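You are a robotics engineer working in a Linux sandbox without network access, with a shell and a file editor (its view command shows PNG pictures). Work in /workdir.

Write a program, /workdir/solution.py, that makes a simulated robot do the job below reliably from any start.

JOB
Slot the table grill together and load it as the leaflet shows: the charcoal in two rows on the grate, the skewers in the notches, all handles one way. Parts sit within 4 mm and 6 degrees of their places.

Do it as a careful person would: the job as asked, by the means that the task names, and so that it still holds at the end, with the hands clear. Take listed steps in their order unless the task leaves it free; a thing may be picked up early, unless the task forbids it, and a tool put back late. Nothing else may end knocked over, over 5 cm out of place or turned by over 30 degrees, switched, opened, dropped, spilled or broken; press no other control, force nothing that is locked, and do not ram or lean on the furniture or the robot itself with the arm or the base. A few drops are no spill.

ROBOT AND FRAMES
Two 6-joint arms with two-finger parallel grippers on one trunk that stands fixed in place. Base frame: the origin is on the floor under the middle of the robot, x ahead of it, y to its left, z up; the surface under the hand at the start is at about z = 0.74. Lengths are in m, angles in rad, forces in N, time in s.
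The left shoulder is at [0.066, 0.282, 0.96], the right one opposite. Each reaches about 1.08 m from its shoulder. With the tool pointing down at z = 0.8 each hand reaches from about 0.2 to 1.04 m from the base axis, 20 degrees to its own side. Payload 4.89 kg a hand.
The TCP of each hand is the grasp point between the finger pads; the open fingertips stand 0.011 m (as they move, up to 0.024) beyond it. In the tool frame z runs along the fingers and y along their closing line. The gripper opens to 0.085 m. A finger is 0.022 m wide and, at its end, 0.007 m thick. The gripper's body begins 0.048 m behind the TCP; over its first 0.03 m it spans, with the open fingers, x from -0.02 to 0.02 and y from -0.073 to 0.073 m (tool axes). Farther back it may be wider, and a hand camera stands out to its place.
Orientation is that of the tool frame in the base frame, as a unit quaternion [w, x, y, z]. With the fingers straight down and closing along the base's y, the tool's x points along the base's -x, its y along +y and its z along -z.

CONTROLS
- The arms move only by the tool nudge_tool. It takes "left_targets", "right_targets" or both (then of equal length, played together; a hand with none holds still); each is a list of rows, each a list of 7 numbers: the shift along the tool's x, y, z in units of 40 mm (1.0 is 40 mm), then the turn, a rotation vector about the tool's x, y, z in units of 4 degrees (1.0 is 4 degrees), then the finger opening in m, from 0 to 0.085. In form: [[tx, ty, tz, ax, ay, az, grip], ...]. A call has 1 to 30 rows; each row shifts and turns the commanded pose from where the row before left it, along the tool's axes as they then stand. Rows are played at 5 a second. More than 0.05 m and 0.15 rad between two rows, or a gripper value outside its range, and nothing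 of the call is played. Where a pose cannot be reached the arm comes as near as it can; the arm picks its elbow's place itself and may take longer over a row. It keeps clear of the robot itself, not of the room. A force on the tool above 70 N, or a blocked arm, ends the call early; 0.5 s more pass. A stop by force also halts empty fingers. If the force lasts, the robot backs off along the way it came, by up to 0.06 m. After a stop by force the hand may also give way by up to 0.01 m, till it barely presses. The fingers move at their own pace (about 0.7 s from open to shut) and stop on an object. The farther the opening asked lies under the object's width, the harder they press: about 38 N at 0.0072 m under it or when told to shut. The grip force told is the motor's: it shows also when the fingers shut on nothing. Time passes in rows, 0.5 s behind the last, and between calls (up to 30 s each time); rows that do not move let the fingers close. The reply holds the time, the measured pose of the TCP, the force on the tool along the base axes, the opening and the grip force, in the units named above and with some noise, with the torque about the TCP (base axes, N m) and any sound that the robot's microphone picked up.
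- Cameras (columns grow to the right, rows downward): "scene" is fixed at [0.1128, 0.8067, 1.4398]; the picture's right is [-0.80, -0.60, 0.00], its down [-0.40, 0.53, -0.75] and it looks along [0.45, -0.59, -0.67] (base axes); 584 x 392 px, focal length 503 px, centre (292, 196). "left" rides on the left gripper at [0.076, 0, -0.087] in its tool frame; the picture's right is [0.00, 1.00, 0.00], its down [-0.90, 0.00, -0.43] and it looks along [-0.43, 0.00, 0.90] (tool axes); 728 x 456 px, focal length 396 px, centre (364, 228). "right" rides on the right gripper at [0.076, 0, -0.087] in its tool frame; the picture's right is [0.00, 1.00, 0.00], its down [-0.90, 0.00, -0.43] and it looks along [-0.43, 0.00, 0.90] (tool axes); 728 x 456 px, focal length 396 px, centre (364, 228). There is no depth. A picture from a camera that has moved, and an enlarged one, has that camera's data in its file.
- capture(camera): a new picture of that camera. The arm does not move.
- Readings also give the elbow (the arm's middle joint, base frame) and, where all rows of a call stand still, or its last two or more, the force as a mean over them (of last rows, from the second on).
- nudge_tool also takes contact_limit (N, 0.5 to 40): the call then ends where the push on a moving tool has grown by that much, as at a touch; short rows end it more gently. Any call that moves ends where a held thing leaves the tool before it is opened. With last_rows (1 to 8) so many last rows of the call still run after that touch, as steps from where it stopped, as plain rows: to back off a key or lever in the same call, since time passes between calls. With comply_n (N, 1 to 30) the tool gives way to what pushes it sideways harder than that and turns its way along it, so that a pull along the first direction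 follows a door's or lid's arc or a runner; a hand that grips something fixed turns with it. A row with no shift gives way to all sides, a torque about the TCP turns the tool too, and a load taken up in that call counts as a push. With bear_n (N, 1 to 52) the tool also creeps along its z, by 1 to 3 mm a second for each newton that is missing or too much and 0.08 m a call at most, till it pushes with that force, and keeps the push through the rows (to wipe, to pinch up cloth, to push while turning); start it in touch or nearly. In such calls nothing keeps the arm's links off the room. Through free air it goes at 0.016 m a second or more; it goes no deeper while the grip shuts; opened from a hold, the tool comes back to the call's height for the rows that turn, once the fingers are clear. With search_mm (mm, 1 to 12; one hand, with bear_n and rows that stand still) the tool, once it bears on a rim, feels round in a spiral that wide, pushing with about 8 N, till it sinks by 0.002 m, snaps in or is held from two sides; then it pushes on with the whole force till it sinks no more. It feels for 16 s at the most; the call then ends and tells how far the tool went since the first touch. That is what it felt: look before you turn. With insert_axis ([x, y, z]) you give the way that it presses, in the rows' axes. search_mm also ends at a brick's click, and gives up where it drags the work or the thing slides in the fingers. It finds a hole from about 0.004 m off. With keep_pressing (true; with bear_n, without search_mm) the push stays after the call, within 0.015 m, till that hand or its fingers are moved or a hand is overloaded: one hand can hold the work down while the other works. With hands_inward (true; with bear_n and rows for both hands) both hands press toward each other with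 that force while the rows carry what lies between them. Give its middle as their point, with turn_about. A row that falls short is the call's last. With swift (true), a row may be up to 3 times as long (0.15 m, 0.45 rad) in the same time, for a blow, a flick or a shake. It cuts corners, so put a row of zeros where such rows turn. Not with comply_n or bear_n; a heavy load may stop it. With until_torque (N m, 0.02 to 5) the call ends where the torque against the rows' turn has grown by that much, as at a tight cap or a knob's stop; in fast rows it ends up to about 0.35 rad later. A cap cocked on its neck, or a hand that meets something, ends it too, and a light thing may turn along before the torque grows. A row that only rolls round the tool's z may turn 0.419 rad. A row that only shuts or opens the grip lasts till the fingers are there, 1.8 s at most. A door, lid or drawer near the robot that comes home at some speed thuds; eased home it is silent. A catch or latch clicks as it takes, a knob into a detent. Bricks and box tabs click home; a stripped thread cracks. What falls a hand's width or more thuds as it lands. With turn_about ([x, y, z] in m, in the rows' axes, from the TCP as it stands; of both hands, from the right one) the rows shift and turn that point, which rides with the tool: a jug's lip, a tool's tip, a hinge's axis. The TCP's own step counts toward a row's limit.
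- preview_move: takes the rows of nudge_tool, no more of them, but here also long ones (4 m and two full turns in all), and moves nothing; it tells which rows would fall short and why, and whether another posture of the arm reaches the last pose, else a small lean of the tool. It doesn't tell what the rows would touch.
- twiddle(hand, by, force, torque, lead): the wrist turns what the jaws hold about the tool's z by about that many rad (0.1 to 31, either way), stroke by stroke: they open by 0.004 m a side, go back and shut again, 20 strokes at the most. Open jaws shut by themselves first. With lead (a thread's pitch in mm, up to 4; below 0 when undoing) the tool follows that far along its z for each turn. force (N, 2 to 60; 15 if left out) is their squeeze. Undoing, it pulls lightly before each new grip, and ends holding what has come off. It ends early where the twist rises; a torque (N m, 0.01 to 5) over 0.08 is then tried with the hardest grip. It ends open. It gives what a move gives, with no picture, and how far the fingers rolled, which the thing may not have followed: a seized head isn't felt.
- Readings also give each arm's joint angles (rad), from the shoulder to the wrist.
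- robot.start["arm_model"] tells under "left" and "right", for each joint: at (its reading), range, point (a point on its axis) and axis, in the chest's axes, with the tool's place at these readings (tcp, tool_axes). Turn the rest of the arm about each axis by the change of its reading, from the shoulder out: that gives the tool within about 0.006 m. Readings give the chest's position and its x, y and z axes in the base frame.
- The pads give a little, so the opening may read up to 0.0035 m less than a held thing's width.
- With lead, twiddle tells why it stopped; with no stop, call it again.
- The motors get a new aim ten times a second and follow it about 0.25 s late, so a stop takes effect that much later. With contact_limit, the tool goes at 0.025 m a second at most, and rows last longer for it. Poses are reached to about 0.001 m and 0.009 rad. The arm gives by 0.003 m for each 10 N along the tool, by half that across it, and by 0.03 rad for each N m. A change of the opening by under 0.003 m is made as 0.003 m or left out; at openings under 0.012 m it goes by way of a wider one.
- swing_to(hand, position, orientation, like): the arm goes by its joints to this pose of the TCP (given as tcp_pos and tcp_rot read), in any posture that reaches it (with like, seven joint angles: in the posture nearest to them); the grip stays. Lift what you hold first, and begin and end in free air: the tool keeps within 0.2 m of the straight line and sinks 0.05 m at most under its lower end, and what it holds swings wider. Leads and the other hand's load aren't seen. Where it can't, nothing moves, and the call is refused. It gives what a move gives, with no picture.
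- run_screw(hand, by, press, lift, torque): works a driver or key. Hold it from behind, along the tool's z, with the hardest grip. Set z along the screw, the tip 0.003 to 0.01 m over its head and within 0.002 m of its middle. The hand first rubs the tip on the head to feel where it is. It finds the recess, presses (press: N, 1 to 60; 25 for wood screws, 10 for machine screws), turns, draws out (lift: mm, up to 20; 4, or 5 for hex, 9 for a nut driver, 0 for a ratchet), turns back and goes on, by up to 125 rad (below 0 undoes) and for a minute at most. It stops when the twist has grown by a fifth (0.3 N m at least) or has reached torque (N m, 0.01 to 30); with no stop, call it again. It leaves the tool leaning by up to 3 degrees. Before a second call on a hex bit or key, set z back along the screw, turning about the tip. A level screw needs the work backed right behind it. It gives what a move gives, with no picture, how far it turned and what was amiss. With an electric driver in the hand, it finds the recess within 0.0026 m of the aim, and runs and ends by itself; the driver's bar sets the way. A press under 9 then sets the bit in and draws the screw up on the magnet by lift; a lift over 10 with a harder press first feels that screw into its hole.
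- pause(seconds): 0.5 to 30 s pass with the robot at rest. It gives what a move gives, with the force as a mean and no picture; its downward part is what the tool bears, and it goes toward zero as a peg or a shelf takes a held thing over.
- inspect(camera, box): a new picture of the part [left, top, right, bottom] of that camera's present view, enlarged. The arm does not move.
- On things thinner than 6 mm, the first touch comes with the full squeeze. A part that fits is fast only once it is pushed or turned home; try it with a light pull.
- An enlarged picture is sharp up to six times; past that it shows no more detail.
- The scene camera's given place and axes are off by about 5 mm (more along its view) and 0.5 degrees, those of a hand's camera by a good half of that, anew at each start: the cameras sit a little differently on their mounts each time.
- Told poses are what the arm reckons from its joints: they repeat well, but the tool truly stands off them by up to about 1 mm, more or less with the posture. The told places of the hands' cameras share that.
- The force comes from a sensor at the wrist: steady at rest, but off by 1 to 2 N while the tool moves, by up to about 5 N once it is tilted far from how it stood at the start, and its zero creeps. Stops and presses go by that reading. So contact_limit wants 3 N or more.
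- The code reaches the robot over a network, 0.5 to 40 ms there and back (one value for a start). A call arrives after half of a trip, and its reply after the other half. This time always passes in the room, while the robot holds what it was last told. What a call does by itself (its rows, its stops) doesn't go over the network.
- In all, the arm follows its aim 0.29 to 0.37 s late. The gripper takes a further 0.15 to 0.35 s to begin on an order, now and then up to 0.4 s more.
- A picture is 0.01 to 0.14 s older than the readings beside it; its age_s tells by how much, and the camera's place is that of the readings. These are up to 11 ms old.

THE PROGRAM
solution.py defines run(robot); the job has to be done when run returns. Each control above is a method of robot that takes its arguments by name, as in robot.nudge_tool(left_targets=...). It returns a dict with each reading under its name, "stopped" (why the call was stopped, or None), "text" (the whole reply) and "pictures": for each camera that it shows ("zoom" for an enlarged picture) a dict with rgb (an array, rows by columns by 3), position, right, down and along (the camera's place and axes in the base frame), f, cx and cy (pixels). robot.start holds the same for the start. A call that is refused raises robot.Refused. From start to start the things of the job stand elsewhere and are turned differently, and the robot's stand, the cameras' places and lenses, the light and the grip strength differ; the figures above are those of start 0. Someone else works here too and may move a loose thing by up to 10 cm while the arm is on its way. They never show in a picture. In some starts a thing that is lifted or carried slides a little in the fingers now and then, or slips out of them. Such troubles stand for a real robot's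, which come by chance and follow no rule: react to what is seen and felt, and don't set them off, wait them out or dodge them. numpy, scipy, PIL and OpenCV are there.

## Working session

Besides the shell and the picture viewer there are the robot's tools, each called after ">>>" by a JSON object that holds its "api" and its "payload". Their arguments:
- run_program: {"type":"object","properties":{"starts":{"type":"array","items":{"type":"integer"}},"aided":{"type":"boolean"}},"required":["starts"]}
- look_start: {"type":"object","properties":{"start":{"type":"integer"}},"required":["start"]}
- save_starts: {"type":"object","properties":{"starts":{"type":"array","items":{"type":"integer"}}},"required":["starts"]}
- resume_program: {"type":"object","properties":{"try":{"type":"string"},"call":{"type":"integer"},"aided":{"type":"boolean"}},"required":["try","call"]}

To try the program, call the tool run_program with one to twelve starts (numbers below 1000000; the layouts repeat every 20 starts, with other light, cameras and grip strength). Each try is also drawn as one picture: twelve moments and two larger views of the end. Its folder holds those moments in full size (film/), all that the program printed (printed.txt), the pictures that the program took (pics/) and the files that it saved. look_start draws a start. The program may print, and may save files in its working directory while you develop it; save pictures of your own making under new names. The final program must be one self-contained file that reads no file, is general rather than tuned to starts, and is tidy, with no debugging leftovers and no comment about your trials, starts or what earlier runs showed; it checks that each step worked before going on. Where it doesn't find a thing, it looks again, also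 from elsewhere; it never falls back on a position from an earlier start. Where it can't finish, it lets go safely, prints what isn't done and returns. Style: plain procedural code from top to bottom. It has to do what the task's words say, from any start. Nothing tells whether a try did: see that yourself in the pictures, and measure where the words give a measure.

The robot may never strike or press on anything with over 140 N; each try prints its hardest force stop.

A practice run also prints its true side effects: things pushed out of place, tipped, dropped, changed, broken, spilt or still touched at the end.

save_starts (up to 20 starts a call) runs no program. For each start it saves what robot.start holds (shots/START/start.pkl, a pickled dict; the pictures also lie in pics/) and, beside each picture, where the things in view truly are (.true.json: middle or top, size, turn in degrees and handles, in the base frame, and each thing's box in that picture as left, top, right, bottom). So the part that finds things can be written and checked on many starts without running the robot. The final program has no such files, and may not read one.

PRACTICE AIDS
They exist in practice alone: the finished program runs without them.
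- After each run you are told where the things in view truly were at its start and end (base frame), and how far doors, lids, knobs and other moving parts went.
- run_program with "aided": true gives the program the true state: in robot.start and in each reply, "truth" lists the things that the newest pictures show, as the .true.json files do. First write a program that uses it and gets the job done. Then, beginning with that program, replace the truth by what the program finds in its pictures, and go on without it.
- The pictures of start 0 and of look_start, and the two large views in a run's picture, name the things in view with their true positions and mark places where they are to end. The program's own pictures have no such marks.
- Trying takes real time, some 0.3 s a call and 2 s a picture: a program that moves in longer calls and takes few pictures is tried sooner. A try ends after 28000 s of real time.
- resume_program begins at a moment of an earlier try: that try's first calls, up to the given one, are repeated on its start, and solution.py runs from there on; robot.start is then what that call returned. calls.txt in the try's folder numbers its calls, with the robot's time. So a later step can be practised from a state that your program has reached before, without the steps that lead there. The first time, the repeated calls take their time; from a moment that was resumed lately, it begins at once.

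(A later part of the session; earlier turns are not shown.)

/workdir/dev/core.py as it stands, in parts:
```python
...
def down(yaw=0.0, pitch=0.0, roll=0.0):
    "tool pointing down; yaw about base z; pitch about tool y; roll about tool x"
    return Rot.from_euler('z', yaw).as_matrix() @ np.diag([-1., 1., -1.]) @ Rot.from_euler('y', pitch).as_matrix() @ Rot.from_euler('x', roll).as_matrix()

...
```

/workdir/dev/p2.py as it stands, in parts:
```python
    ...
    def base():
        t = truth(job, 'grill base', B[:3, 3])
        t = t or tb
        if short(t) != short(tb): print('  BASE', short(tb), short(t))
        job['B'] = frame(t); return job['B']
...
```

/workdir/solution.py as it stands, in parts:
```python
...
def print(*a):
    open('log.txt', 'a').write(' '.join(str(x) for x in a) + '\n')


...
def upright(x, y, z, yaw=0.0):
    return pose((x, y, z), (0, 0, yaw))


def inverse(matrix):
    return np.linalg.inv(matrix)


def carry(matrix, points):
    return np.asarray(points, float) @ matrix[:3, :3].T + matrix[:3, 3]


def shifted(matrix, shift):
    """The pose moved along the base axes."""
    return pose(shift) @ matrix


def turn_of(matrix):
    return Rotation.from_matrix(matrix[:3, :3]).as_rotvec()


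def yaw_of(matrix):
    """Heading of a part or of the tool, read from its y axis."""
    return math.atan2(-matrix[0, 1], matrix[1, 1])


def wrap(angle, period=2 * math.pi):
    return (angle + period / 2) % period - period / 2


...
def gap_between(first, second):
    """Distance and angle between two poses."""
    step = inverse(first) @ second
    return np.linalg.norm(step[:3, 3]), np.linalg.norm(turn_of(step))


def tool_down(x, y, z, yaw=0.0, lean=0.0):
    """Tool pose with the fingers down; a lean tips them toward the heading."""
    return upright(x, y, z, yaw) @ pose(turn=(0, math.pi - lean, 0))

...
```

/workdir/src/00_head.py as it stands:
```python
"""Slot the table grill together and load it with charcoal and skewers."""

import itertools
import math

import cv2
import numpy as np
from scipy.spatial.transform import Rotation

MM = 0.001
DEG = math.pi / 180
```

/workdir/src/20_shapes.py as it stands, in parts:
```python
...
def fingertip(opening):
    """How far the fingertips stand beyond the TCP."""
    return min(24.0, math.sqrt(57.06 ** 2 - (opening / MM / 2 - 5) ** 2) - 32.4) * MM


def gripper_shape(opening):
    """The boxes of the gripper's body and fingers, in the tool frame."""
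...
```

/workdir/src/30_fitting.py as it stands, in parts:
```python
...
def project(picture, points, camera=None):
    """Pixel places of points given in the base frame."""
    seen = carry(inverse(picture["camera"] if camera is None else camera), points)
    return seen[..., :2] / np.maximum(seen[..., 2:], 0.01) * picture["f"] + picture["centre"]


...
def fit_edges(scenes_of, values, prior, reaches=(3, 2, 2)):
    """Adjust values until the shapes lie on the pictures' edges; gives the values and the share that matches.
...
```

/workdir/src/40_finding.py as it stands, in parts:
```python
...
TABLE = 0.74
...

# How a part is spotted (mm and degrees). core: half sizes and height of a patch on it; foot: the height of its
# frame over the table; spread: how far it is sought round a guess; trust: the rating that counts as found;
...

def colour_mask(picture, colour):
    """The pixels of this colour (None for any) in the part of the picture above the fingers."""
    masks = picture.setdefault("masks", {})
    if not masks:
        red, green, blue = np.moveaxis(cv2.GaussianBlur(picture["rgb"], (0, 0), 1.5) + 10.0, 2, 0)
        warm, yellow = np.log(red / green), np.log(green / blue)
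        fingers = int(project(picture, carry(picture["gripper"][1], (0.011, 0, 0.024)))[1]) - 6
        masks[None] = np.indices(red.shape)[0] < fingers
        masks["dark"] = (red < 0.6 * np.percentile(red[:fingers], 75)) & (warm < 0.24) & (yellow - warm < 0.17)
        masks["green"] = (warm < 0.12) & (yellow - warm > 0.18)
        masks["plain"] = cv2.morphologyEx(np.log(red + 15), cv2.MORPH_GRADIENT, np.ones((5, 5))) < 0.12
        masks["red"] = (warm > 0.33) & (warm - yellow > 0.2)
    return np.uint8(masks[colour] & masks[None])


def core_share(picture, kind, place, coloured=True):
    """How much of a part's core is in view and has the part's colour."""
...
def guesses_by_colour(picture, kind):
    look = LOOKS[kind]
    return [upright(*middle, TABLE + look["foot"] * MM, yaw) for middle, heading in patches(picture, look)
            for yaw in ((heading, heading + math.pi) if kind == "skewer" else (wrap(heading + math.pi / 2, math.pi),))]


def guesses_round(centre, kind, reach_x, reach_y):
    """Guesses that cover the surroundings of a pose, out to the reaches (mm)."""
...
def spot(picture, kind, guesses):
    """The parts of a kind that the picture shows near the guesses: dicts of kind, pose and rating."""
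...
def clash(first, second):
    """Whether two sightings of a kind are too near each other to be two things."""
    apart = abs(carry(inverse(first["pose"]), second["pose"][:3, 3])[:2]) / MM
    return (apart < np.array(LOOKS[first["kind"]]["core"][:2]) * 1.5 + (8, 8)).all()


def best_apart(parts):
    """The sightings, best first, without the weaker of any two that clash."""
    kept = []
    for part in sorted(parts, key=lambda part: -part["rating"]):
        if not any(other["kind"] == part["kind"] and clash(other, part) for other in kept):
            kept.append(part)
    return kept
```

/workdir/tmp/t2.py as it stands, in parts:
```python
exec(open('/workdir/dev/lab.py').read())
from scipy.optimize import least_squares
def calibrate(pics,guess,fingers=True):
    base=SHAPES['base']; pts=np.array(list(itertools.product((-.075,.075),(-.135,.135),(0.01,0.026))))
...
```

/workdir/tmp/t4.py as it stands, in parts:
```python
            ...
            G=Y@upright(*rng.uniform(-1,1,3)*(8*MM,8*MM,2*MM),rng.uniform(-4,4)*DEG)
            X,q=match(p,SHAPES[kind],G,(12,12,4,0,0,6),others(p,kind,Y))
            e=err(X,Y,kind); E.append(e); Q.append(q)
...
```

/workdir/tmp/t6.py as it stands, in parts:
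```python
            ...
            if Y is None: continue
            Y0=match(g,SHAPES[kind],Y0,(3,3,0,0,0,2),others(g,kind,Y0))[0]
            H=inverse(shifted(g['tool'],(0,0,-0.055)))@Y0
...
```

```bash
cd /workdir; sed -i 's/match(p,/match([p],/' tmp/t4.py tmp/t6.py; sed -i 's/match(g,/match([g],/' tmp/t6.py
cat > src/50_moving.py <<'E'


# ---------------------------------------------------------------- moving the arms
# The job is a dict: robot; reading (the last reply); opening and mount (camera correction) of each hand; hand (the
# one at work); base (its pose); leads (loose parts seen); placed (kinds and places); held (the part in the hand).

SIDES = {"left": 1, "right": -1}
PARKED = {hand: tool_down(0.40, 0.52 * side, 1.06) for hand, side in SIDES.items()}
CRUISE = 0.96
WIDE = 0.085
REACH = 0.80


def tool_of(job, hand=None):
    hand = hand or job["hand"]
    tool = pose(job["reading"][hand + "_tcp_pos"])
    tool[:3, :3] = Rotation.from_quat(np.roll(job["reading"][hand + "_tcp_rot"], -1)).as_matrix()
    return tool


def arm_plane(hand, tool):
    """Heading of the plane that the arm bends in, and how far the arm is stretched."""
    x, y, z = carry(tool, (0, 0, -0.242)) - (0.06, 0.42 * SIDES[hand], 0.96)
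    radius = math.sqrt(max(x * x + y * y - 0.134 ** 2, 0.01))
    return math.atan2(y, x) + SIDES[hand] * math.atan2(0.134, radius), math.hypot(radius - 0.1, z)


def reachable(hand, tool):
    heading, stretch = arm_plane(hand, tool)
    return stretch < REACH and abs(wrap(yaw_of(tool) - heading)) < 2.9 and SIDES[hand] * tool[1, 3] > -0.25


def leaned_in(hand, tool, point=None):
    """The tool pose, leaned toward the shoulder about a point (or the TCP) till the arm reaches it."""
    point = tool[:3, 3] if point is None else np.asarray(point)
    heading = arm_plane(hand, tool)[0]
    for lean in np.arange(0, 36, 3) * DEG:
        leaned = pose(point, (lean * math.sin(heading), -lean * math.cos(heading), 0)) @ pose(-point) @ tool
        if arm_plane(hand, leaned)[1] < REACH:
            break
    return leaned


def rows_between(hand, start, goal, step):
    """Rows along a straight line; the wrist turns the way round that keeps it within its range."""
    first, last = (arm_plane(hand, tool)[0] for tool in (start, goal))
    spin = last + wrap(yaw_of(goal) - last) - first - wrap(yaw_of(start) - first)
    tilt = turn_of(inverse(upright(0, 0, 0, spin) @ start) @ goal)
    spin, tilt = spin * (abs(spin) > 0.2 * DEG), tilt * (np.linalg.norm(tilt) > 0.25 * DEG)
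    shift = (goal - start)[:3, 3]
    count = math.ceil(max(np.linalg.norm(shift) / step, (abs(spin) + np.linalg.norm(tilt)) / min(0.12, 8 * step), 1))
    rows, here = [], start
    for share in np.arange(1, count + 1) / count:
        there = upright(0, 0, 0, spin * share) @ start @ pose(turn=tilt * share)
        there[:3, 3] = start[:3, 3] + np.round(shift * share, 4)
        row = inverse(here) @ there
        rows.append([*(row[:3, 3] / 0.04).tolist(), *(turn_of(row) / (4 * DEG)).tolist()])
        here = there
    return rows, here


def move(job, goals, opening=None, step=0.035, rest=1, **options):
    """Take the working hand through the poses; tells whether nothing stopped it."""
    hand, rows, here = job["hand"], [], tool_of(job)
    if opening is not None:
        job["opening"][hand] = opening
    for goal in goals:
        more, here = rows_between(hand, here, goal, step)
        rows += more
    rows = [row + [job["opening"][hand]] for row in rows + [[0.0] * 6] * rest]
    for first in range(0, len(rows), 30):
        job["reading"] = job["robot"].nudge_tool(**{hand + "_targets": rows[first:first + 30]}, **options)
        if job["reading"]["stopped"]:
            return False
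    return True


def set_opening(job, opening):
    move(job, [], opening, rest=3)


def travel(job, goal, opening=None):
    """Go to a pose, high over everything if it is not near; tells whether the hand got there."""
    for _ in range(3):
        here, way = tool_of(job), []
        if np.linalg.norm((goal - here)[:2, 3]) > 0.02 or gap_between(here, goal)[1] > 20 * DEG:
            way = [leaned_in(job["hand"], shifted(end, (0, 0, CRUISE - end[2, 3])))
                   for end in (here, goal) if end[2, 3] < CRUISE - 0.005]
        free = move(job, way + [goal], opening, rest=2)
        distance, angle = gap_between(tool_of(job), goal)
        if distance < 0.004 and angle < 2 * DEG:
            return True
        if not free:
            return False
    return False


def park(job):
    if not (travel(job, PARKED[job["hand"]], WIDE) or travel(job, PARKED[job["hand"]])):
        raise RuntimeError(f"the {job['hand']} arm does not get out of the way")


def take_hand(job, hand):
    """Make this the working hand; the other is parked first."""
    if hand != job["hand"]:
        park(job)
        job["hand"] = hand
E
cat > src/60_looking.py <<'E'


# ---------------------------------------------------------------- looking round

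COUNTS = {"end plate": 2, "ash pan": 1, "grate": 1, "cube": 8, "side plate": 2, "skewer": 6}
MIDDLES = {"base": (0, 0, 13), "end plate": (0, 0, 42.5), "ash pan": (0, 0, 10), "grate": (0, 0, 23),
           "cube": (0, 0, 12.5), "side plate": (0, 0, 37.5), "skewer": (-24, 0, 0)}


def middle_of(kind, place):
    """The frame in the middle of a part."""
    return place @ pose(np.array(MIDDLES[kind]) * MM)


def take_picture(job):
    hand = job["hand"]
    shot = job["robot"].capture(camera=hand)["pictures"][hand]
    told = pose(shot["position"])
    told[:3, :3] = Rotation.from_matrix(np.stack([shot["right"], shot["down"], shot["along"]], 1)).as_matrix()
    return dict(rgb=np.ascontiguousarray(shot["rgb"], np.uint8), f=shot["f"], camera=told @ job["mount"][hand],
                centre=np.array([shot["cx"], shot["cy"]]) - 0.5,
                gripper=(gripper_shape(job["reading"][hand + "_width"]), tool_of(job)))


def look_from(job, tool, point):
    """A picture from this tool pose, leaned about the point looked at where the arm needs it."""
    travel(job, leaned_in(job["hand"], tool, point), WIDE)
    return take_picture(job)


def hand_for(job, point):
    """The working hand, unless the point lies well on the other one's side."""
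    if SIDES[job["hand"]] * point[1] > -0.15:
        return job["hand"]
    return "left" if point[1] > 0 else "right"


def grill_bodies(job):
    return [(SHAPES["base"], job["base"])] + [(SHAPES[kind], job["base"] @ place) for kind, place in job["placed"]]


def likely_leads(job, kind):
    """The best sightings of a kind, no more than are still loose."""
    loose = COUNTS[kind] - sum(other == kind for other, _ in job["placed"])
    return [lead for lead in job["leads"] if lead["kind"] == kind][:loose]


def bodies_besides(job, part):
    """Everything known to be there, except this part."""
    return grill_bodies(job) + [(SHAPES[kind], lead["pose"]) for kind in COUNTS for lead in likely_leads(job, kind)
                                if kind != part["kind"] or not clash(lead, part)]


def over_grill(job, point, margin=0.0):
    return (abs(carry(inverse(job["base"]), point)[:2]) < np.array([0.075, 0.135]) + margin).all()


def forget(job, part):
    job["leads"] = [lead for lead in job["leads"] if lead["kind"] != part["kind"] or not clash(lead, part)]


def note_parts(job, picture, kind, centre=None):
    """Add the loose parts of a kind that the picture shows: by their colour, and round a centre."""
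    guesses = guesses_by_colour(picture, kind) if "width" in LOOKS[kind] else []
    if centre is not None and kind in ("end plate", "side plate"):
        guesses += guesses_round(centre, kind, 130, 0)
    elif centre is not None and kind == "ash pan":
        guesses += guesses_round(centre, kind, 200, 100)
    found = spot(picture, kind, [guess for guess in guesses if not over_grill(job, guess[:3, 3], -0.01)])
    job["leads"] = best_apart(job["leads"] + [part for part in found if not over_grill(job, part["pose"][:3, 3])])


def survey(job, hand, shift=0.0):
    """Pictures of this hand's half of the table."""
    take_hand(job, hand)
    ahead = np.array([0.40, 0.52, 0.64, 0.76]) + shift
    spots = [(x, SIDES[hand] * 0.42) for x in ahead] + [(x, SIDES[hand] * (0.12 - shift)) for x in ahead[::-1]]
    return [look_from(job, tool_down(x, y, 1.06), (x, y, TABLE)) for x, y in spots]


def find_base(job):
    """Survey the table till the base is seen; gives the pictures."""
    for shift in (0.0, -0.06):
        pictures = [picture for hand in ("right", "left") for picture in survey(job, hand, shift)]
        found = best_apart([part for view in pictures for part in spot(view, "base", guesses_by_colour(view, "base"))])
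        if found:
            job["base"] = found[0]["pose"]
            return pictures
    raise RuntimeError("the grill base is nowhere to be seen")


def note_survey(job, pictures, kinds):
    """Add what the pictures show. The steel parts are sought round the rack that holds the green plates."""
    for kind in kinds:
        for picture in pictures:
            note_parts(job, picture, kind, job["rack"])
        if kind == "end plate" and job["rack"] is None and likely_leads(job, kind):
            job["rack"] = likely_leads(job, kind)[0]["pose"]


def calibrate(job, hand):
    """Find how the hand's camera truly sits, and where the base is, from views of the bare base."""
    take_hand(job, hand)
    shape, guess, views = SHAPES["base"], job["base"], []
    for x, y, z, yaw in ((0, -60, 140, 90), (0, -35, 280, 90), (10, 0, 220, 0), (0, 35, 280, -90), (0, 60, 140, -90)):
        picture = look_from(job, guess @ tool_down(x * MM, y * MM, z * MM, yaw * DEG), guess[:3, 3])
        place, share = match([picture], shape, guess, (15, 15, 7, 1, 1, 3))
        if share > LOOKS["base"]["trust"]:
            views.append((picture, place))
    prior = np.array([3 * MM] * 3 + [0.4 * DEG] * 3 + [20 * MM, 20 * MM, 4 * DEG])
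    corners = np.array(list(itertools.product((-75, 75), (-135, 135), (10, 26)))) * MM

    def scenes_of(values):
        return [(picture, picture["camera"] @ pose(values[:3], values[3:6]), shape,
                 guess @ upright(*values[6:8], 0, values[8]), [picture["gripper"]]) for picture, _ in views]

    def misses(values):
        return np.concatenate([(project(picture, carry(place, corners), camera) - project(picture, carry(seen, corners))).ravel()
                               for (picture, camera, _, place, _), (_, seen) in zip(scenes_of(values), views)] + [values / prior])

    if len(views) < 3:
        return False
    values = least_squares(misses, np.zeros(9), loss="soft_l1", x_scale=prior).x
    values, share = fit_edges(scenes_of, values, prior, (4, 3, 2, 2))
    if share < LOOKS["base"]["trust"]:
        return False
    job["mount"][hand] = job["mount"][hand] @ pose(values[:3], values[3:6])
    job["base"] = scenes_of(values)[0][3]
    return True


def track_base(job, pictures, extra=()):
    """Follow the base, should it have shifted. Extra bodies may hide it, too."""
    for spread, trust in (((3, 3, 0, 0, 0, 1), 0.45), ((30, 30, 0, 0, 0, 10), 0.52)):
        place, share = match(pictures, SHAPES["base"], job["base"], spread, grill_bodies(job)[1:] + list(extra))
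        if share > trust:
            job["base"] = place
            return


def look_at(job, lead):
    """Look at a lead from above and renew the leads of its kind; gives the part if it is still there."""
    kind, point = lead["kind"], middle_of(lead["kind"], lead["pose"])[:3, 3]
    take_hand(job, hand_for(job, point))
    aside = 0.06 * SIDES[job["hand"]] if kind == "skewer" else 0.0
    picture = look_from(job, tool_down(point[0] - 0.015, point[1] + aside, point[2] + 0.21), point)
    forget(job, lead)
    place, share = match([picture], SHAPES[kind], lead["pose"], LOOKS[kind]["near"], bodies_besides(job, lead),
                         middle_of(kind, lead["pose"]))
    if not over_grill(job, point):
        share *= core_share(picture, kind, place)
        job["leads"] = [other for other in job["leads"] if other["kind"] != kind or kind not in ("cube", "skewer")
                        or core_share(picture, kind, other["pose"], coloured=False) < 1]
    part = dict(kind=kind, pose=place, rating=share, picture=picture)
    found = share > LOOKS[kind]["trust"]
    note_parts(job, picture, kind, None if found else lead["pose"])
    if not found:
        return None
    forget(job, part)
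    job["leads"] = best_apart(job["leads"] + [part])
    return part


def search(job, kind, thorough):
    """Look for parts of a kind: round the place where one was last seen, or all over the table."""
    last = job["last seen"].get(kind)
    if thorough or last is None:
        hands = (job["hand"], "left" if job["hand"] == "right" else "right")
        note_survey(job, [picture for hand in hands for picture in survey(job, hand, 0.06 - 0.06 * thorough)], [kind])
        return
    x, y = last[:2, 3]
    take_hand(job, hand_for(job, (x, y)))
    for ahead in (-0.09, 0.03, 0.11):
        spot_x = float(np.clip(x + ahead, 0.3, job["base"][0, 3] + 0.12))
        note_parts(job, look_from(job, tool_down(spot_x, y, 1.02), (spot_x, y, TABLE)), kind, last)
E
cat > src/70_handling.py <<'E'


# ---------------------------------------------------------------- picking and placing

# How a part is handled (mm, degrees, N). spots: where the fingertips go on it, best first; yaws: of the tool on it;
# turns: how often it looks the same in a full turn; width: between the pads; open, shut, release: openings;
# hover: height over its place at which it is clear; push: the force that ends its way down.
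GRIPS = {
    "end plate": dict(spots=[(0, 0, 60)], yaws=(90, -90), turns=2, width=3, open=(22, 14), shut=0, release=22, hover=40, push=10),
    "ash pan": dict(spots=[(-41.5, y, 7) for y in (0, -25, 25)], yaws=(90, -90), turns=2, width=3, open=(20, 14), shut=0,
                    release=14, hover=25, push=5),
    "grate": dict(spots=[(0, y, 15) for y in (0, -20, 20)], yaws=(90, -90), turns=2, width=72, open=(85,), shut=0,
                  release=85, hover=30, push=6),
    "cube": dict(spots=[(0, 0, 15), (-4, 0, 15), (4, 0, 15)], yaws=(0, 180), turns=4, width=25, open=(40, 31), shut=0,
                 release=29, hover=32, push=4),
    "side plate": dict(spots=[(0, 0, 50)], yaws=(90, -90), turns=2, width=3, open=(22, 14), shut=0, release=22, hover=80, push=18),
    "skewer": dict(spots=[(x, 0, -9) for x in (-98, -90, -110)], yaws=(0, 180), turns=1, width=13, open=(28, 20), shut=7.5,
                   release=22, hover=32, push=4),
}
BACK_OFF = pose((0, 0, -0.055))


def clearance(tool, opening, balls):
    """The least gap between the gripper and the balls (mm); below zero where they overlap."""
    boxes = np.vstack([gripper_shape(opening)["boxes"], CAMERA_BOX])
    points = carry(inverse(tool), balls[:, :3])[:, None]
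    gaps = np.maximum(boxes[..., 0] - points, points - boxes[..., 1]).max(2).min(1) - balls[:, 3]
    return gaps.min(initial=0.1) / MM


def balls_near(bodies, point):
    balls = np.vstack([np.c_[carry(place, shape["skin"][:, :3]), shape["skin"][:, 3]] for shape, place in bodies])
    return balls[np.linalg.norm(balls[:, :2] - point[:2], axis=1) < 0.22]


def choose_hold(job, part, place):
    """The cheapest way to hold the part both where it is and where it goes: cost, hand, pose, hold, opening."""
    kind, grip, goal = part["kind"], GRIPS[part["kind"]], job["base"] @ place
    here, there = balls_near(bodies_besides(job, part), part["pose"][:3, 3]), balls_near(grill_bodies(job), goal[:3, 3])
    best = dict(cost=math.inf)
    for (rank, (x, y, z)), yaw, lean, turn, hand in itertools.product(
            enumerate(grip["spots"]), grip["yaws"], (0, 12, -12, 24, -24), range(grip["turns"]), SIDES):
        hold = (tool_down(x * MM, y * MM, (z + 0.1 * abs(lean)) * MM, yaw * DEG, lean * DEG)
                @ pose((0, 0, -fingertip(grip["width"] * MM))))
        start = part["pose"] @ upright(0, 0, 0, turn * 2 * math.pi / grip["turns"])
        grasp, drop = start @ hold, goal @ hold
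        cost = 1.5 * rank + 0.2 * abs(lean) + abs(yaw_of(grasp)) + abs(yaw_of(drop)) + 4 * (hand != job["hand"])
        cost += 15 * sum(np.dot(gap_between(grasp, tried), (1 / 0.004, 1 / 0.1)) < 1 for tried in job["blocked"])
        tools = grasp, grasp @ BACK_OFF, drop, shifted(drop, (0, 0, grip["hover"] * MM))
        if cost > best["cost"] or not all(reachable(hand, tool) for tool in tools):
            continue
        cost += 3 * max(0, -clearance(drop, grip["release"] * MM, there))
        for narrow, opening in enumerate(np.array(grip["open"]) * MM):
            total = cost + 3 * narrow + 3 * max(0, 2 - clearance(grasp, opening, here))
            if total < best["cost"]:
                best = dict(cost=total, kind=kind, hand=hand, start=start, hold=hold, opening=float(opening))
    return best


def find(job, kind, place):
    """A loose part of this kind, freshly looked at; the one easiest to take goes first."""
    def merit(lead):
        return choose_hold(job, lead, place)["cost"] + 20 * max(0, 0.8 - lead["rating"]) - 400 * lead["pose"][2, 3]

    for thorough in range(4):
        for _ in range(10):
            leads = likely_leads(job, kind)
            if not leads:
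                break
            part = look_at(job, min(leads, key=merit))
            if part:
                job["last seen"][kind] = part["pose"]
                return part
        if thorough < 3:
            search(job, kind, thorough)
    return None


def holding(job):
    """Whether the fingers still stand as far apart as the held part is wide."""
    if job["held"]:
        width = GRIPS[job["held"]["kind"]]["width"]
        if abs(job["reading"][job["hand"] + "_width"] / MM - width) > 1.8 + 0.04 * width:
            job["held"] = None
    return bool(job["held"])


def let_go(job, opening):
    """Open the fingers and draw them straight out."""
    set_opening(job, opening)
    job["held"] = None
    move(job, [tool_of(job) @ pose((0, 0, -0.035))], step=0.012, rest=0)


def pick(job, part, place):
    """Grip and lift the part; tells whether it is in the hand."""
    kind, grip, shape, way = part["kind"], GRIPS[part["kind"]], SHAPES[part["kind"]], choose_hold(job, part, place)
    if way["cost"] == math.inf:
        forget(job, part)
        return False
    take_hand(job, way["hand"])
    if not travel(job, way["start"] @ way["hold"] @ BACK_OFF, way["opening"]):
        job["blocked"].append(way["start"] @ way["hold"])
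        return False
    picture, bodies, spread = take_picture(job), bodies_besides(job, part), np.array(LOOKS[kind]["near"])
    start, share = match([picture], shape, way["start"], spread * (1, 1, 0.2, 0.2, 0.2, 1), bodies, middle_of(kind, way["start"]))
    if share < 0.85 * LOOKS[kind]["trust"] or gap_between(start, way["start"])[0] > 0.006:
        return False
    start = match([picture, part["picture"]], shape, start, spread / 2, bodies, middle_of(kind, start))[0]

    grasp = start @ way["hold"]
    free = move(job, [grasp @ pose((0, 0, -0.036))], step=0.01, rest=0, contact_limit=5)
    if not (free and move(job, [grasp], step=0.004, contact_limit=5)):
        if gap_between(tool_of(job), grasp)[0] > 0.004:
            job["blocked"].append(grasp)
            move(job, [tool_of(job) @ BACK_OFF], step=0.015)
            return False
        move(job, [tool_of(job) @ pose((0, 0, -0.001))])
    set_opening(job, grip["shut"] * MM)
    miss = inverse(tool_of(job)) @ grasp
    job["held"] = dict(kind=kind, grasp=tool_of(job), opening=way["opening"], taken=inverse(way["hold"]),
                       pose=pose(miss[:3, 3] * (1, 0, 1), turn_of(miss) * (0, 1, 0)) @ inverse(way["hold"]))
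    if holding(job):
        top = leaned_in(job["hand"], shifted(grasp, (0, 0, CRUISE - grasp[2, 3])))
        if move(job, [shifted(grasp, (0, 0, 0.04))], step=0.015, rest=0) and holding(job):
            move(job, [top], step=0.025, rest=2)
    if not holding(job):
        let_go(job, way["opening"])
        return False
    forget(job, part)
    return True


def measure_hold(job, picture):
    """Renew the held part's pose in the hand; gives how far it has tipped since it was taken."""
    held, tool = job["held"], tool_of(job)
    shape, pads = SHAPES[held["kind"]], tool @ pose((0, 0, 0.012))
    place, share = match([picture], shape, tool @ held["pose"], np.array((1.5, 0.5, 1.5, 0.3, 1, 0.3)) * GRIPS[held["kind"]]["play"],
                         pivot=pads)
    share += 0.06
    for tip in (0, 15, 30, 45, 60, 75) if held["kind"] == "skewer" else (0,):
        guess = pads @ pose((0, 0, 0.003), (0, tip * DEG * np.sign(held["taken"][1, 1]), 0)) @ inverse(pads) @ tool @ held["taken"]
        other, rating = match([picture], shape, guess, (6, 1, 7, 1, 9, 1), pivot=pads)
        if rating > share:
            place, share = other, rating
    if share > 0.5:
        held["pose"] = inverse(tool) @ place
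    return gap_between(held["pose"], held["taken"])[1]


def lay_back(job):
    """Set the held part down where it came from. A drooping skewer is swung down about its point."""
    held = job["held"]
    droop = gap_between(held["pose"], held["taken"])[1] if held["kind"] == "skewer" else 0.0
    ahead = (held["grasp"] @ held["taken"])[:3, 0]
    arc = [shifted(held["grasp"], 0.176 * (ahead * (1 - math.cos(angle)) + UP * math.sin(angle)))
           for angle in np.linspace(droop, 0, 8)]
    if travel(job, leaned_in(job["hand"], shifted(arc[0], (0, 0, 0.04)))) and holding(job):
        move(job, arc, step=0.004, contact_limit=6)
    let_go(job, held["opening"])
    job["leads"] = best_apart(job["leads"] + [dict(kind=held["kind"], pose=held["grasp"] @ held["taken"], rating=1.0)])


def ways_down(kind, goal):
    """Stretches of a part's way to its place: its poses, the step and the force that ends the stretch."""
    push = GRIPS[kind]["push"]
    if kind != "end plate":
        return [([shifted(goal, (0, 0, GRIPS[kind]["hover"] * MM - 0.008)), shifted(goal, (0, 0, 0.008))], 0.005, push),
                ([shifted(goal, (0, 0, -0.001))], 0.002, push)]

    # The channel is barely longer than the plate: one corner goes in first, finds its end block, and the other follows.
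    def tipped(y, z, angle):
        return goal @ pose((0, y * MM, z * MM), (angle * DEG, 0, 0)) @ pose((0, 0.065, 0))

    return [([tipped(-61.5, 24, 6)], 0.015, None), ([tipped(-61.5, 7.5, 6)], 0.003, push),
            ([tipped(-66.2, 7.5, 6), tipped(-66.7, 7, 0)], 0.002, 2 * push), ([tipped(-66.2, -1, 0)], 0.002, push)]


def put(job, place):
    """Lower the held part into its place and let go; tells whether it was let go there."""
    held = job["held"]
    kind, grip = held["kind"], GRIPS[held["kind"]]
    if kind == "skewer" and measure_hold(job, take_picture(job)) > 30 * DEG:
        lay_back(job)
        return False
    # An end plate is measured just short of the grill, where it stands out against the table.
    hover = pose((-0.045 * (kind == "end plate"), 0, grip["hover"] * MM))
    for _ in range(4):
        ready = job["base"] @ hover @ place @ inverse(held["pose"])
        arrived = travel(job, leaned_in(job["hand"], ready))
        if not holding(job):
            job["leads"].insert(0, dict(kind=kind, pose=tool_of(job) @ held["pose"], rating=1.0))
            return False
        if not arrived:
            break
        picture = take_picture(job)
        if measure_hold(job, picture) > 35 * DEG:
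            break
        if kind != "skewer":
            track_base(job, [picture], [(SHAPES[kind], tool_of(job) @ held["pose"])])
        if gap_between(job["base"] @ hover @ place @ inverse(held["pose"]), ready)[0] > 0.012:
            continue
        goal = job["base"] @ place
        for poses, step, push in ways_down(kind, goal):
            limit = dict(contact_limit=push) if push else {}
            if not move(job, [stage @ inverse(held["pose"]) for stage in poses], step=step, rest=0, **limit):
                break
        if not holding(job) or (tool_of(job) @ held["pose"])[2, 3] - goal[2, 3] < 0.010:
            let_go(job, grip["release"] * MM)
            return True
        move(job, [shifted(tool_of(job), (0, 0, ready[2, 3] - tool_of(job)[2, 3]))], step=0.01)
    if holding(job):
        lay_back(job)
    return False


def misfit(kind, place, goal):
    """How far a part is from its goal, as a share of what is allowed."""
    distance, angle = gap_between(middle_of(kind, place), middle_of(kind, goal))
    return max(distance / 0.004, angle / (6 * DEG))


def seated(job, kind, place, allowed):
    """Look at the part's place from two sides; a part that sits wrongly there becomes a lead."""
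    x, y, z = middle_of(kind, place)[:3, 3]
    side = SIDES[job["hand"]]
    point = carry(job["base"], (x, y, z))
    pictures = [look_from(job, job["base"] @ tool_down(x - 0.02, y / 2 + aside, max(z + 0.18, 0.22)), point)
                for aside in (-0.05 * side, 0.05 * side)]
    track_base(job, pictures, [(SHAPES[kind], job["base"] @ place)])
    goal = job["base"] @ place
    for spread in (np.array(LOOKS[kind]["placed"]) * scale for scale in (0.3, 1, 2.5)):
        seen, share = match(pictures[::-1], SHAPES[kind], goal, spread, grill_bodies(job), middle_of(kind, goal))
        if share > LOOKS[kind]["trust"]:
            break
    if share > LOOKS[kind]["trust"] and misfit(kind, seen, goal) < allowed:
        return True
    job["leads"].insert(0, dict(kind=kind, pose=seen, rating=1.0))
    return False
E
cat > src/80_job.py <<'E'


# ---------------------------------------------------------------- the job

# The leaflet's steps: each part's place on the base (mm; x away from the robot, y along the grill) and its heading.
STEPS = ([("end plate", (0, y, 10), -90) for y in (-112, 112)]
         + [("ash pan", (0, 0, 10), 0), ("grate", (0, 0, 14), 0)]
         + [("cube", (x, y, 36), 0) for x in (18, -18) for y in (-64, 64, -21.5, 21.5)]
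         + [("side plate", (x, 0, 30), 0) for x in (50, -50)]
         + [("skewer", (0, y, 95), 0) for y in (90, 54, 18, -18, -54, -90)])


def fit_part(job, kind, place):
    """Bring a part of this kind to the place, with fresh tries where it slips or sits wrongly."""
    job["blocked"], misplaced = [], 0
    for _ in range(10):
        part = find(job, kind, place)
        if not part:
            raise RuntimeError(f"no loose {kind} is to be seen")
        if pick(job, part, place) and put(job, place):
            if seated(job, kind, place, 0.8 + 0.15 * misplaced):
                job["placed"].append((kind, place))
                return
            misplaced += 1
    raise RuntimeError(f"the {kind} does not get into its place")


def build_grill(job):
    park(job)
    pictures = find_base(job)
    for hand in ("right", "left"):
        if not (calibrate(job, hand) or calibrate(job, hand)):
            raise RuntimeError(f"the {hand} camera does not make out the base")
    note_survey(job, pictures, COUNTS)
    for kind, position, heading in STEPS:
        fit_part(job, kind, upright(*np.array(position) * MM, heading * DEG))


def run(robot):
    job = {"robot": robot, "reading": robot.start, "hand": "left", "opening": dict.fromkeys(SIDES, WIDE),
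           "mount": dict.fromkeys(SIDES, np.eye(4)), "base": None, "rack": None, "leads": [], "last seen": {},
           "placed": [], "blocked": [], "held": None}
    try:
        build_grill(job)
    except (RuntimeError, robot.Refused) as trouble:
        print(f"Stopped: {trouble}. Not done:", ", ".join(kind for kind, _, _ in STEPS[len(job["placed"]):]))
    try:
        if holding(job):
            lay_back(job)
        park(job)
    except (RuntimeError, robot.Refused) as trouble:
        print(f"The hand is not parked: {trouble}")
E
python - <<'E'
p='/workdir/src/00_head.py'; s=open(p).read()
s=s.replace("from scipy.spatial","from scipy.optimize import least_squares\nfrom scipy.spatial"); open(p,'w').write(s)
p='/workdir/src/40_finding.py'; s=open(p).read()
i=s.index('# How a part is spotted'); j=s.index('def colour_mask')
s=s[:i]+'''# How a part is spotted (mm and degrees). core: half sizes and height of a patch on it; colour and width: that
# patch's colour and its least and greatest half width; foot: the height of the part's frame over the table;
# trust: the rating that counts as found; spread, near, placed: how far it is sought round a rough guess, round a
# sighting and round its place on the grill.
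LOOKS = {
    "base": dict(core=(60, 90, 10), colour="dark", width=(50, 90), foot=0, trust=0.4, spread=(40, 60, 0, 0, 0, 12)),
    "end plate": dict(core=(0, 40, 70), colour="green", width=(5, 70), foot=11.5, trust=0.55,
                      spread=(45, 25, 1, 0, 4, 15), near=(12, 12, 3, 3, 6, 5), placed=(6, 8, 9, 8, 4, 3)),
    "ash pan": dict(core=(28, 85, 4), colour="plain", foot=8, trust=0.55,
                    spread=(50, 50, 1, 0, 0, 25), near=(12, 12, 2, 1, 2, 5), placed=(8, 8, 4, 3, 4, 4)),
    "grate": dict(core=(33, 80, 22), colour="dark", width=(20, 50), foot=6, trust=0.45,
                  spread=(25, 40, 3, 0, 0, 12), near=(12, 12, 4, 3, 3, 5), placed=(8, 8, 6, 4, 6, 5)),
    "cube": dict(core=(8, 8, 20), colour="dark", width=(8, 30), foot=3, trust=0.66,
                 spread=(12, 12, 4, 0, 0, 45), near=(12, 12, 4, 0, 0, 15), placed=(8, 8, 1, 0, 0, 18)),
    "side plate": dict(core=(0, 130, 70), foot=11.5, trust=0.58,
                       spread=(25, 20, 1, 0, 4, 4), near=(12, 12, 3, 2, 6, 4), placed=(4, 8, 14, 6, 2, 2)),
    "skewer": dict(core=(28, 4, 4), colour="red", width=(6, 20), foot=16, trust=0.45,
                   spread=(15, 6, 7, 0, 5, 8), near=(12, 12, 6, 0, 6, 6), placed=(8, 8, 8, 0, 6, 5)),
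}


'''+s[j:]; open(p,'w').write(s)
p='/workdir/src/70_handling.py'; s=open(p).read()
s=s.replace('''np.array((1.5, 0.5, 1.5, 0.3, 1, 0.3)) * GRIPS[held["kind"]]["play"],
                         pivot=pads)''','''(1.5, 0.5, 1.5, 0.3, 1, 0.3), pivot=pads)
    if "plate" not in held["kind"]:
        place = tool @ held["pose"]''')
open(p,'w').write(s)
E
cat > dev/trace.py <<'E'


# ================================================================ DEV TRACE (not part of the final program)
import pickle, time, traceback
np.set_printoptions(precision=1, suppress=True, linewidth=200)
_S = dict(n=0, truth=[], job=None, t0=time.process_time())
_NAMES = {'base': 'grill base', 'end plate': 'green end plate', 'ash pan': 'ash pan', 'grate': 'fire grate', 'cube': 'charcoal cube', 'side plate': 'notched side plate', 'skewer': 'beef skewer'}
def _log(*a):
    j = _S['job']; open('log.txt', 'a').write('%4.0f p%03d ' % (j['reading']['clock'] if j else 0, _S['n']) + ' '.join(str(x) for x in a) + '\n')
def _p(X): return '[%.0f %.0f %.1f y%.1f t%.1f]' % (*X[:3, 3] / MM, yaw_of(X) / DEG, math.acos(min(1, abs(X[2, 2]))) / DEG)
def _err(kind, X):
    c = middle_of(kind, X)[:3, 3]; T = [t for t in _S['truth'] if t['name'] == _NAMES[kind]]
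    if not T: return ''
    t = min(T, key=lambda t: np.linalg.norm(c - t['centre']))
    if np.linalg.norm(c - t['centre']) > 0.02: return 'err ?'
    return 'err %s ty%.1f tt%d' % ((c - t['centre']) / MM, wrap(yaw_of(X) / DEG - t['yaw'], 90), t['tilt'])
class _Robot:
    def __init__(s, r): s.r = r; s.start = r.start; s.Refused = r.Refused
    def capture(s, **k):
        x = s.r.capture(**k); _S['truth'] = x.get('truth', []); _S['n'] += 1; return x
    def inspect(s, **k):
        x = s.r.inspect(**k); _S['truth'] = x.get('truth', []); _S['n'] += 1; return x
    def nudge_tool(s, **k):
        x = s.r.nudge_tool(**k); h = 'left' if 'left_targets' in k else 'right'
        extra = [l for l in x['text'].split('\n') if not l.startswith(('left', 'right', 'clock', 'chest', 'stopped'))]
        if x['stopped']: _log('      stop:', x['stopped'][11:60], np.array(x[h + '_tcp_pos']) / MM, np.array(x[h + '_force']), 'lim', k.get('contact_limit'))
        if extra: _log('      TEXT', str(extra)[:200])
        return x
def _wrap(name, after):
    f = globals()[name]
    def g(*a, **k):
        r = f(*a, **k)
        try: after(r, *a, **k)
        except Exception: _log('traceerr', traceback.format_exc()[-200:])
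        return r
    globals()[name] = g
def _pic(p, job):
    _S['job'] = job
    cv2.imwrite('p%03d.jpg' % _S['n'], p['rgb'][:, :, ::-1], [cv2.IMWRITE_JPEG_QUALITY, 97, cv2.IMWRITE_JPEG_SAMPLING_FACTOR, cv2.IMWRITE_JPEG_SAMPLING_FACTOR_444])
    st = {k: ([{a: b for a, b in l.items() if a != 'picture'} for l in v] if k == 'leads' else v) for k, v in job.items() if k != 'robot'}
    st['reading'] = {k: v for k, v in job['reading'].items() if k not in ('pictures', 'text', 'truth', 'arm_model')}
    pickle.dump(dict({k: v for k, v in p.items() if k != 'rgb'}, truth=_S['truth'], job=st, by=[f.name for f in traceback.extract_stack() if f.name not in ('g', '_pic')][-4:]), open('p%03d.pkl' % _S['n'], 'wb'))
_wrap('take_picture', _pic)
_wrap('calibrate', lambda r, job, hand: _log('calibrate', hand, r, job['mount'][hand][:3, 3] / MM, _p(job['base']), _err('base', job['base'])))
_wrap('note_survey', lambda r, job, p, kinds: _log('leads', {k: [round(float(l['rating']), 2) for l in job['leads'] if l['kind'] == k] for k in kinds}))
_wrap('look_at', lambda r, job, lead: _log('  look', job['hand'], lead['kind'], *(('%.2f' % r['rating'], _p(r['pose']), _err(r['kind'], r['pose'])) if r else ('MISSING', _p(lead['pose'])))))
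_wrap('search', lambda r, job, kind, th: _log('  SEARCH', kind, th, [(_p(l['pose']), round(float(l['rating']), 2)) for l in job['leads'] if l['kind'] == kind]))
_wrap('travel', lambda r, job, goal, *a: r or _log('    TRAVEL FAILED', _p(goal), _p(tool_of(job))))
_wrap('lay_back', lambda r, job: _log('  LAID BACK'))
_ch = choose_hold
def choose_hold(*a): _S['way'] = w = _ch(*a); return w
def _pick(r, job, part, place):
    w = _S['way']; h = job['held']
    _log('  pick', 'ok' if r else 'FAILED', job['hand'], 'cost %.1f' % w['cost'], _p(w['start'] @ w['hold']), 'open %.0f' % (w['opening'] / MM), 'w %.1f' % (job['reading'][job['hand'] + '_width'] / MM), _err(part['kind'], h['grasp'] @ h['pose']) if h else '')
_wrap('pick', _pick)
def _mh(r, job, p):
    h = job['held']; d = h['pose'] @ inverse(h['taken']); d = pose((0, 0, -0.012)) @ d @ pose((0, 0, 0.012))
    _log('    hold', d[:3, 3] / MM, turn_of(d) / DEG, _err(h['kind'], tool_of(job) @ h['pose']))
_wrap('measure_hold', _mh)
_tb = track_base
def track_base(job, *a):
    b = job['base']; _tb(job, *a); d = inverse(b) @ job['base']
    if job['base'] is b or np.linalg.norm(d[:3, 3]) > 0.001: _log('    base', 'NOT SEEN' if job['base'] is b else _p(d), _err('base', job['base']))
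_lg = let_go
def let_go(job, o):
    h = job['held']
    if h: _log('    release at', _p(inverse(job['base']) @ tool_of(job) @ h['pose']), np.array(job['reading'][job['hand'] + '_force']))
    _lg(job, o)
_ma = match
def match(*a, **k): _S['m'] = r = _ma(*a, **k); return r
def _seated(r, job, kind, place, allowed):
    X, q = _S['m']; d = inverse(job['base']) @ middle_of(kind, X)
    _log('seated' if r else 'NOT SEATED', kind, '%.2f' % q, (d - middle_of(kind, place))[:3, 3] / MM, turn_of(d @ inverse(place)) / DEG, _err(kind, X))
_wrap('seated', _seated)
_run = run
def run(robot):
    try: _run(_Robot(robot))
    except Exception: _log('CRASH', traceback.format_exc()); print(traceback.format_exc()[-600:])
    _log('END cpu %.0f' % (time.process_time() - _S['t0']))
E
cat > dev/build.sh <<'E'
#!/bin/bash
cd /workdir; cat src/*.py > solution.py; [ "$1" = clean ] || cat dev/trace.py >> solution.py; python -m py_compile solution.py && wc -l solution.py
E
chmod +x dev/build.sh; dev/build.sh; cat tmp/mock.py | head -40; python -m pyflakes solution.py 2>&1 | head
```

```text
1204 solution.py
import pickle, json, numpy as np, runpy, os
from scipy.spatial.transform import Rotation as Ro
class R:
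    def __init__(s):
        s.start=pickle.load(open('/workdir/shots/1/start.pkl','rb')); s.start['truth']=json.load(open('/workdir/shots/1/pics/000_scene.true.json'))['things']; s.r=dict(s.start)
    def nudge_tool(s,left_targets=None,right_targets=None,**k):
        h='left' if left_targets else 'right'; rows=left_targets or right_targets; assert 1<=len(rows)<=30
        p=np.array(s.r[h+'_tcp_pos']); w,x,y,z=s.r[h+'_tcp_rot']; Q=Ro.from_quat([x,y,z,w])
        for r in rows:
            assert np.linalg.norm(r[:3])*0.04<=0.05 and np.linalg.norm(r[3:6])*np.radians(4)<=0.15
            p=p+Q.apply(np.array(r[:3])*0.04); Q=Q*Ro.from_rotvec(np.array(r[3:6])*np.radians(4))
        x,y,z,w=Q.as_quat(); s.r=dict(s.r); s.r.update({h+'_tcp_pos':list(p),h+'_tcp_rot':[w,x,y,z],h+'_width':max(0.003,r[6])}); return s.r
    def capture(s,camera,box=None): return dict(truth=s.start['truth'],pictures={'a':{}},text='',stopped=None)
    inspect=capture
os.makedirs('/tmp/mock',exist_ok=True); os.chdir('/tmp/mock'); runpy.run_path('/workdir/solution.py')['run'](R()); print('ok')
python3.13: No module named pyflakes
```

>>> {"api": "run_program", "payload": {"starts": [120,121,123,133], "aided": true}}

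```text
start 120: the program ran to its end; ended at 760 s after 451 calls; force stops 0; side effects: none; picture: runs/013_start120/film.png
truly, at the start (base frame, m): grill base middle [0.601, 0.127, 0.753], turned -87.0 degrees; green end plate middle [0.64, 0.44, 0.794], turned -91.0 degrees; notched side plate middle [0.708, 0.439, 0.789], turned -91.0 degrees; green end plate middle [0.606, 0.441, 0.794], turned -91.0 degrees; notched side plate middle [0.674, 0.44, 0.789], turned -91.0 degrees; ash pan middle [0.539, 0.442, 0.758], turned -91.0 degrees; fire grate middle [0.436, 0.444, 0.771], turned -91.0 degrees; charcoal cube middle [0.451, 0.267, 0.752], turned -69.0 degrees; charcoal cube middle [0.424, 0.158, 0.756], turned -88.0 degrees; charcoal cube middle [0.424, 0.102, 0.756], turned -92.0 degrees; charcoal cube middle [0.382, -0.124, 0.752], turned 117.0 degrees; charcoal cube middle [0.373, 0.215, 0.752], turned -129.0 degrees; charcoal cube middle [0.474, 0.158, 0.756], turned -93.0 degrees; charcoal cube middle [0.474, 0.102, 0.756], turned -86.0 degrees; charcoal cube middle [0.371, 0.048, 0.752], turned 161.0 degrees; beef skewer middle [0.588, -0.063, 0.76], turned -93.0 degrees
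truly, at the end (base frame, m): grill base middle [0.601, 0.127, 0.753], turned -87.0 degrees; green end plate middle [0.606, 0.015, 0.792], turned -177.0 degrees; notched side plate middle [0.551, 0.124, 0.807], turned 93.0 degrees; green end plate middle [0.595, 0.239, 0.792], turned -177.0 degrees; notched side plate middle [0.651, 0.129, 0.807], turned 93.0 degrees; ash pan middle [0.601, 0.127, 0.76], turned 92.0 degrees; fire grate middle [0.601, 0.127, 0.777], turned 93.0 degrees; charcoal cube middle [0.585, 0.104, 0.788], turned -87.0 degrees; charcoal cube middle [0.62, 0.106, 0.788], turned -87.0 degrees; charcoal cube middle [0.623, 0.064, 0.788], turned -87.0 degrees; charcoal cube middle [0.58, 0.19, 0.788], turned 93.0 degrees; charcoal cube middle [0.581, 0.147, 0.788], turned -88.0 degrees; charcoal cube middle [0.617, 0.149, 0.788], turned -87.0 degrees; charcoal cube middle [0.615, 0.191, 0.788], turned -87.0 degrees; charcoal cube middle [0.586, 0.062, 0.788], turned -177.0 degrees; beef skewer middle [0.573, 0.179, 0.835], turned -87.0 degrees

start 121: the program ran to its end; ended at 318 s after 204 calls; force stops 0; side effects: none; picture: runs/013_start121/film.png
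truly, at the start (base frame, m): grill base middle [0.609, -0.013, 0.753], turned -92.0 degrees; green end plate middle [0.648, 0.285, 0.794], turned -90.0 degrees; notched side plate middle [0.716, 0.285, 0.789], turned -90.0 degrees; green end plate middle [0.614, 0.285, 0.794], turned -90.0 degrees; notched side plate middle [0.682, 0.285, 0.789], turned -90.0 degrees; ash pan middle [0.547, 0.285, 0.758], turned -90.0 degrees; fire grate middle [0.444, 0.285, 0.771], turned -90.0 degrees; charcoal cube middle [0.373, -0.024, 0.752], turned -37.0 degrees; charcoal cube middle [0.424, 0.008, 0.756], turned -88.0 degrees; charcoal cube middle [0.424, -0.048, 0.756], turned -92.0 degrees; charcoal cube middle [0.389, -0.232, 0.752], turned 149.0 degrees; charcoal cube middle [0.422, 0.08, 0.756], turned -163.0 degrees; charcoal cube middle [0.474, 0.008, 0.756], turned -93.0 degrees; charcoal cube middle [0.474, -0.048, 0.756], turned -86.0 degrees; charcoal cube middle [0.474, -0.104, 0.756], turned -90.0 degrees; beef skewer middle [0.566, -0.215, 0.76], turned -90.0 degrees
truly, at the end (base frame, m): grill base middle [0.609, -0.013, 0.753], turned -92.0 degrees; green end plate middle [0.605, -0.123, 0.793], turned -2.0 degrees; notched side plate middle [0.716, 0.285, 0.789], turned -90.0 degrees; green end plate middle [0.612, 0.099, 0.793], turned -2.0 degrees; notched side plate middle [0.682, 0.285, 0.789], turned -90.0 degrees; ash pan middle [0.609, -0.014, 0.76], turned 88.0 degrees; fire grate middle [0.607, -0.016, 0.777], turned -92.0 degrees; charcoal cube middle [0.373, -0.024, 0.752], turned -37.0 degrees; charcoal cube middle [0.424, 0.008, 0.756], turned -88.0 degrees; charcoal cube middle [0.424, -0.048, 0.756], turned -92.0 degrees; charcoal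 cube middle [0.389, -0.232, 0.752], turned 149.0 degrees; charcoal cube middle [0.422, 0.08, 0.756], turned -163.0 degrees; charcoal cube middle [0.474, 0.008, 0.756], turned -93.0 degrees; charcoal cube middle [0.474, -0.048, 0.756], turned -86.0 degrees; charcoal cube middle [0.474, -0.104, 0.756], turned -90.0 degrees; beef skewer middle [0.566, -0.215, 0.76], turned -90.0 degrees
Stopped: no loose grate is to be seen. Not done: grate, cube, cube, cube, cube, cube, cube, cube, cube, side plate, side plate, skewer, skewer, skewer, skewer, skewer, skewer

start 123: the program ran to its end; ended at 792 s after 477 calls; force stops 0; side effects: none; picture: runs/013_start123/film.png
truly, at the start (base frame, m): grill base middle [0.611, -0.016, 0.753], turned -85.0 degrees; green end plate middle [0.645, 0.29, 0.794], turned -88.0 degrees; notched side plate middle [0.713, 0.292, 0.789], turned -88.0 degrees; green end plate middle [0.611, 0.288, 0.794], turned -88.0 degrees; notched side plate middle [0.679, 0.291, 0.789], turned -88.0 degrees; ash pan middle [0.544, 0.286, 0.758], turned -88.0 degrees; fire grate middle [0.428, 0.327, 0.771], turned 94.0 degrees; charcoal cube middle [0.438, 0.117, 0.752], turned 2.0 degrees; charcoal cube middle [0.427, 0.007, 0.756], turned -89.0 degrees; charcoal cube middle [0.426, -0.049, 0.756], turned -93.0 degrees; charcoal cube middle [0.425, -0.105, 0.756], turned -86.0 degrees; charcoal cube middle [0.478, 0.062, 0.756], turned -90.0 degrees; charcoal cube middle [0.477, 0.006, 0.756], turned -94.0 degrees; charcoal cube middle [0.476, -0.05, 0.756], turned -87.0 degrees; charcoal cube middle [0.389, -0.179, 0.752], turned 88.0 degrees; beef skewer middle [0.566, -0.215, 0.76], turned -90.0 degrees
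truly, at the end (base frame, m): grill base middle [0.611, -0.016, 0.753], turned -85.0 degrees; green end plate middle [0.601, 0.096, 0.793], turned 5.0 degrees; notched side plate middle [0.713, 0.292, 0.789], turned -88.0 degrees; green end plate middle [0.619, -0.128, 0.793], turned 5.0 degrees; notched side plate middle [0.679, 0.291, 0.789], turned -88.0 degrees; ash pan middle [0.611, -0.015, 0.76], turned -85.0 degrees; fire grate middle [0.611, -0.013, 0.777], turned 94.0 degrees; charcoal cube middle [0.439, 0.118, 0.752], turned 2.0 degrees; charcoal cube middle [0.634, -0.078, 0.788], turned -87.0 degrees; charcoal cube middle [0.597, -0.077, 0.788], turned -85.0 degrees; charcoal cube middle [0.63, -0.035, 0.788], turned -86.0 degrees; charcoal cube middle [0.623, 0.053, 0.788], turned -85.0 degrees; charcoal cube middle [0.592, 0.05, 0.788], turned -86.0 degrees; charcoal cube middle [0.626, 0.01, 0.788], turned -86.0 degrees; charcoal cube middle [0.389, -0.175, 0.752], turned 88.0 degrees; beef skewer middle [0.566, -0.215, 0.76], turned -90.0 degrees
Stopped: the cube does not get into its place. Not done: cube, cube, cube, side plate, side plate, skewer, skewer, skewer, skewer, skewer, skewer

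start 133: the program ran to its end; ended at 776 s after 452 calls; force stops 0; side effects: none; picture: runs/013_start133/film.png
truly, at the start (base frame, m): grill base middle [0.672, -0.018, 0.753], turned -96.0 degrees; green end plate middle [0.691, 0.291, 0.794], turned -95.0 degrees; notched side plate middle [0.759, 0.286, 0.789], turned -95.0 degrees; green end plate middle [0.657, 0.294, 0.794], turned -95.0 degrees; notched side plate middle [0.725, 0.288, 0.789], turned -95.0 degrees; ash pan middle [0.59, 0.299, 0.758], turned -95.0 degrees; fire grate middle [0.492, 0.381, 0.767], turned 91.0 degrees; charcoal cube middle [0.474, 0.064, 0.756], turned -95.0 degrees; charcoal cube middle [0.474, 0.008, 0.756], turned -88.0 degrees; charcoal cube middle [0.474, -0.048, 0.756], turned -92.0 degrees; charcoal cube middle [0.422, -0.08, 0.752], turned 54.0 degrees; charcoal cube middle [0.424, 0.056, 0.752], turned -129.0 degrees; charcoal cube middle [0.524, 0.008, 0.756], turned -93.0 degrees; charcoal cube middle [0.524, -0.048, 0.756], turned -86.0 degrees; charcoal cube middle [0.525, -0.088, 0.756], turned -86.0 degrees; beef skewer middle [0.636, -0.219, 0.76], turned -94.0 degrees
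truly, at the end (base frame, m): grill base middle [0.672, -0.018, 0.753], turned -96.0 degrees; green end plate middle [0.659, -0.129, 0.792], turned 173.0 degrees; notched side plate middle [0.722, -0.024, 0.807], turned -97.0 degrees; green end plate middle [0.685, 0.094, 0.792], turned 173.0 degrees; notched side plate middle [0.622, -0.012, 0.807], turned -97.0 degrees; ash pan middle [0.672, -0.018, 0.76], turned 84.0 degrees; fire grate middle [0.673, -0.016, 0.777], turned -96.0 degrees; charcoal cube middle [0.684, -0.08, 0.788], turned -97.0 degrees; charcoal cube middle [0.697, 0.047, 0.788], turned -96.0 degrees; charcoal cube middle [0.692, 0.005, 0.788], turned -97.0 degrees; charcoal cube middle [0.647, -0.08, 0.788], turned 83.0 degrees; charcoal cube middle [0.662, 0.049, 0.788], turned -96.0 degrees; charcoal cube middle [0.687, -0.039, 0.788], turned -97.0 degrees; charcoal cube middle [0.652, -0.037, 0.788], turned -6.0 degrees; charcoal cube middle [0.657, 0.005, 0.788], turned -96.0 degrees; beef skewer middle [0.658, 0.074, 0.835], turned -97.0 degrees
```

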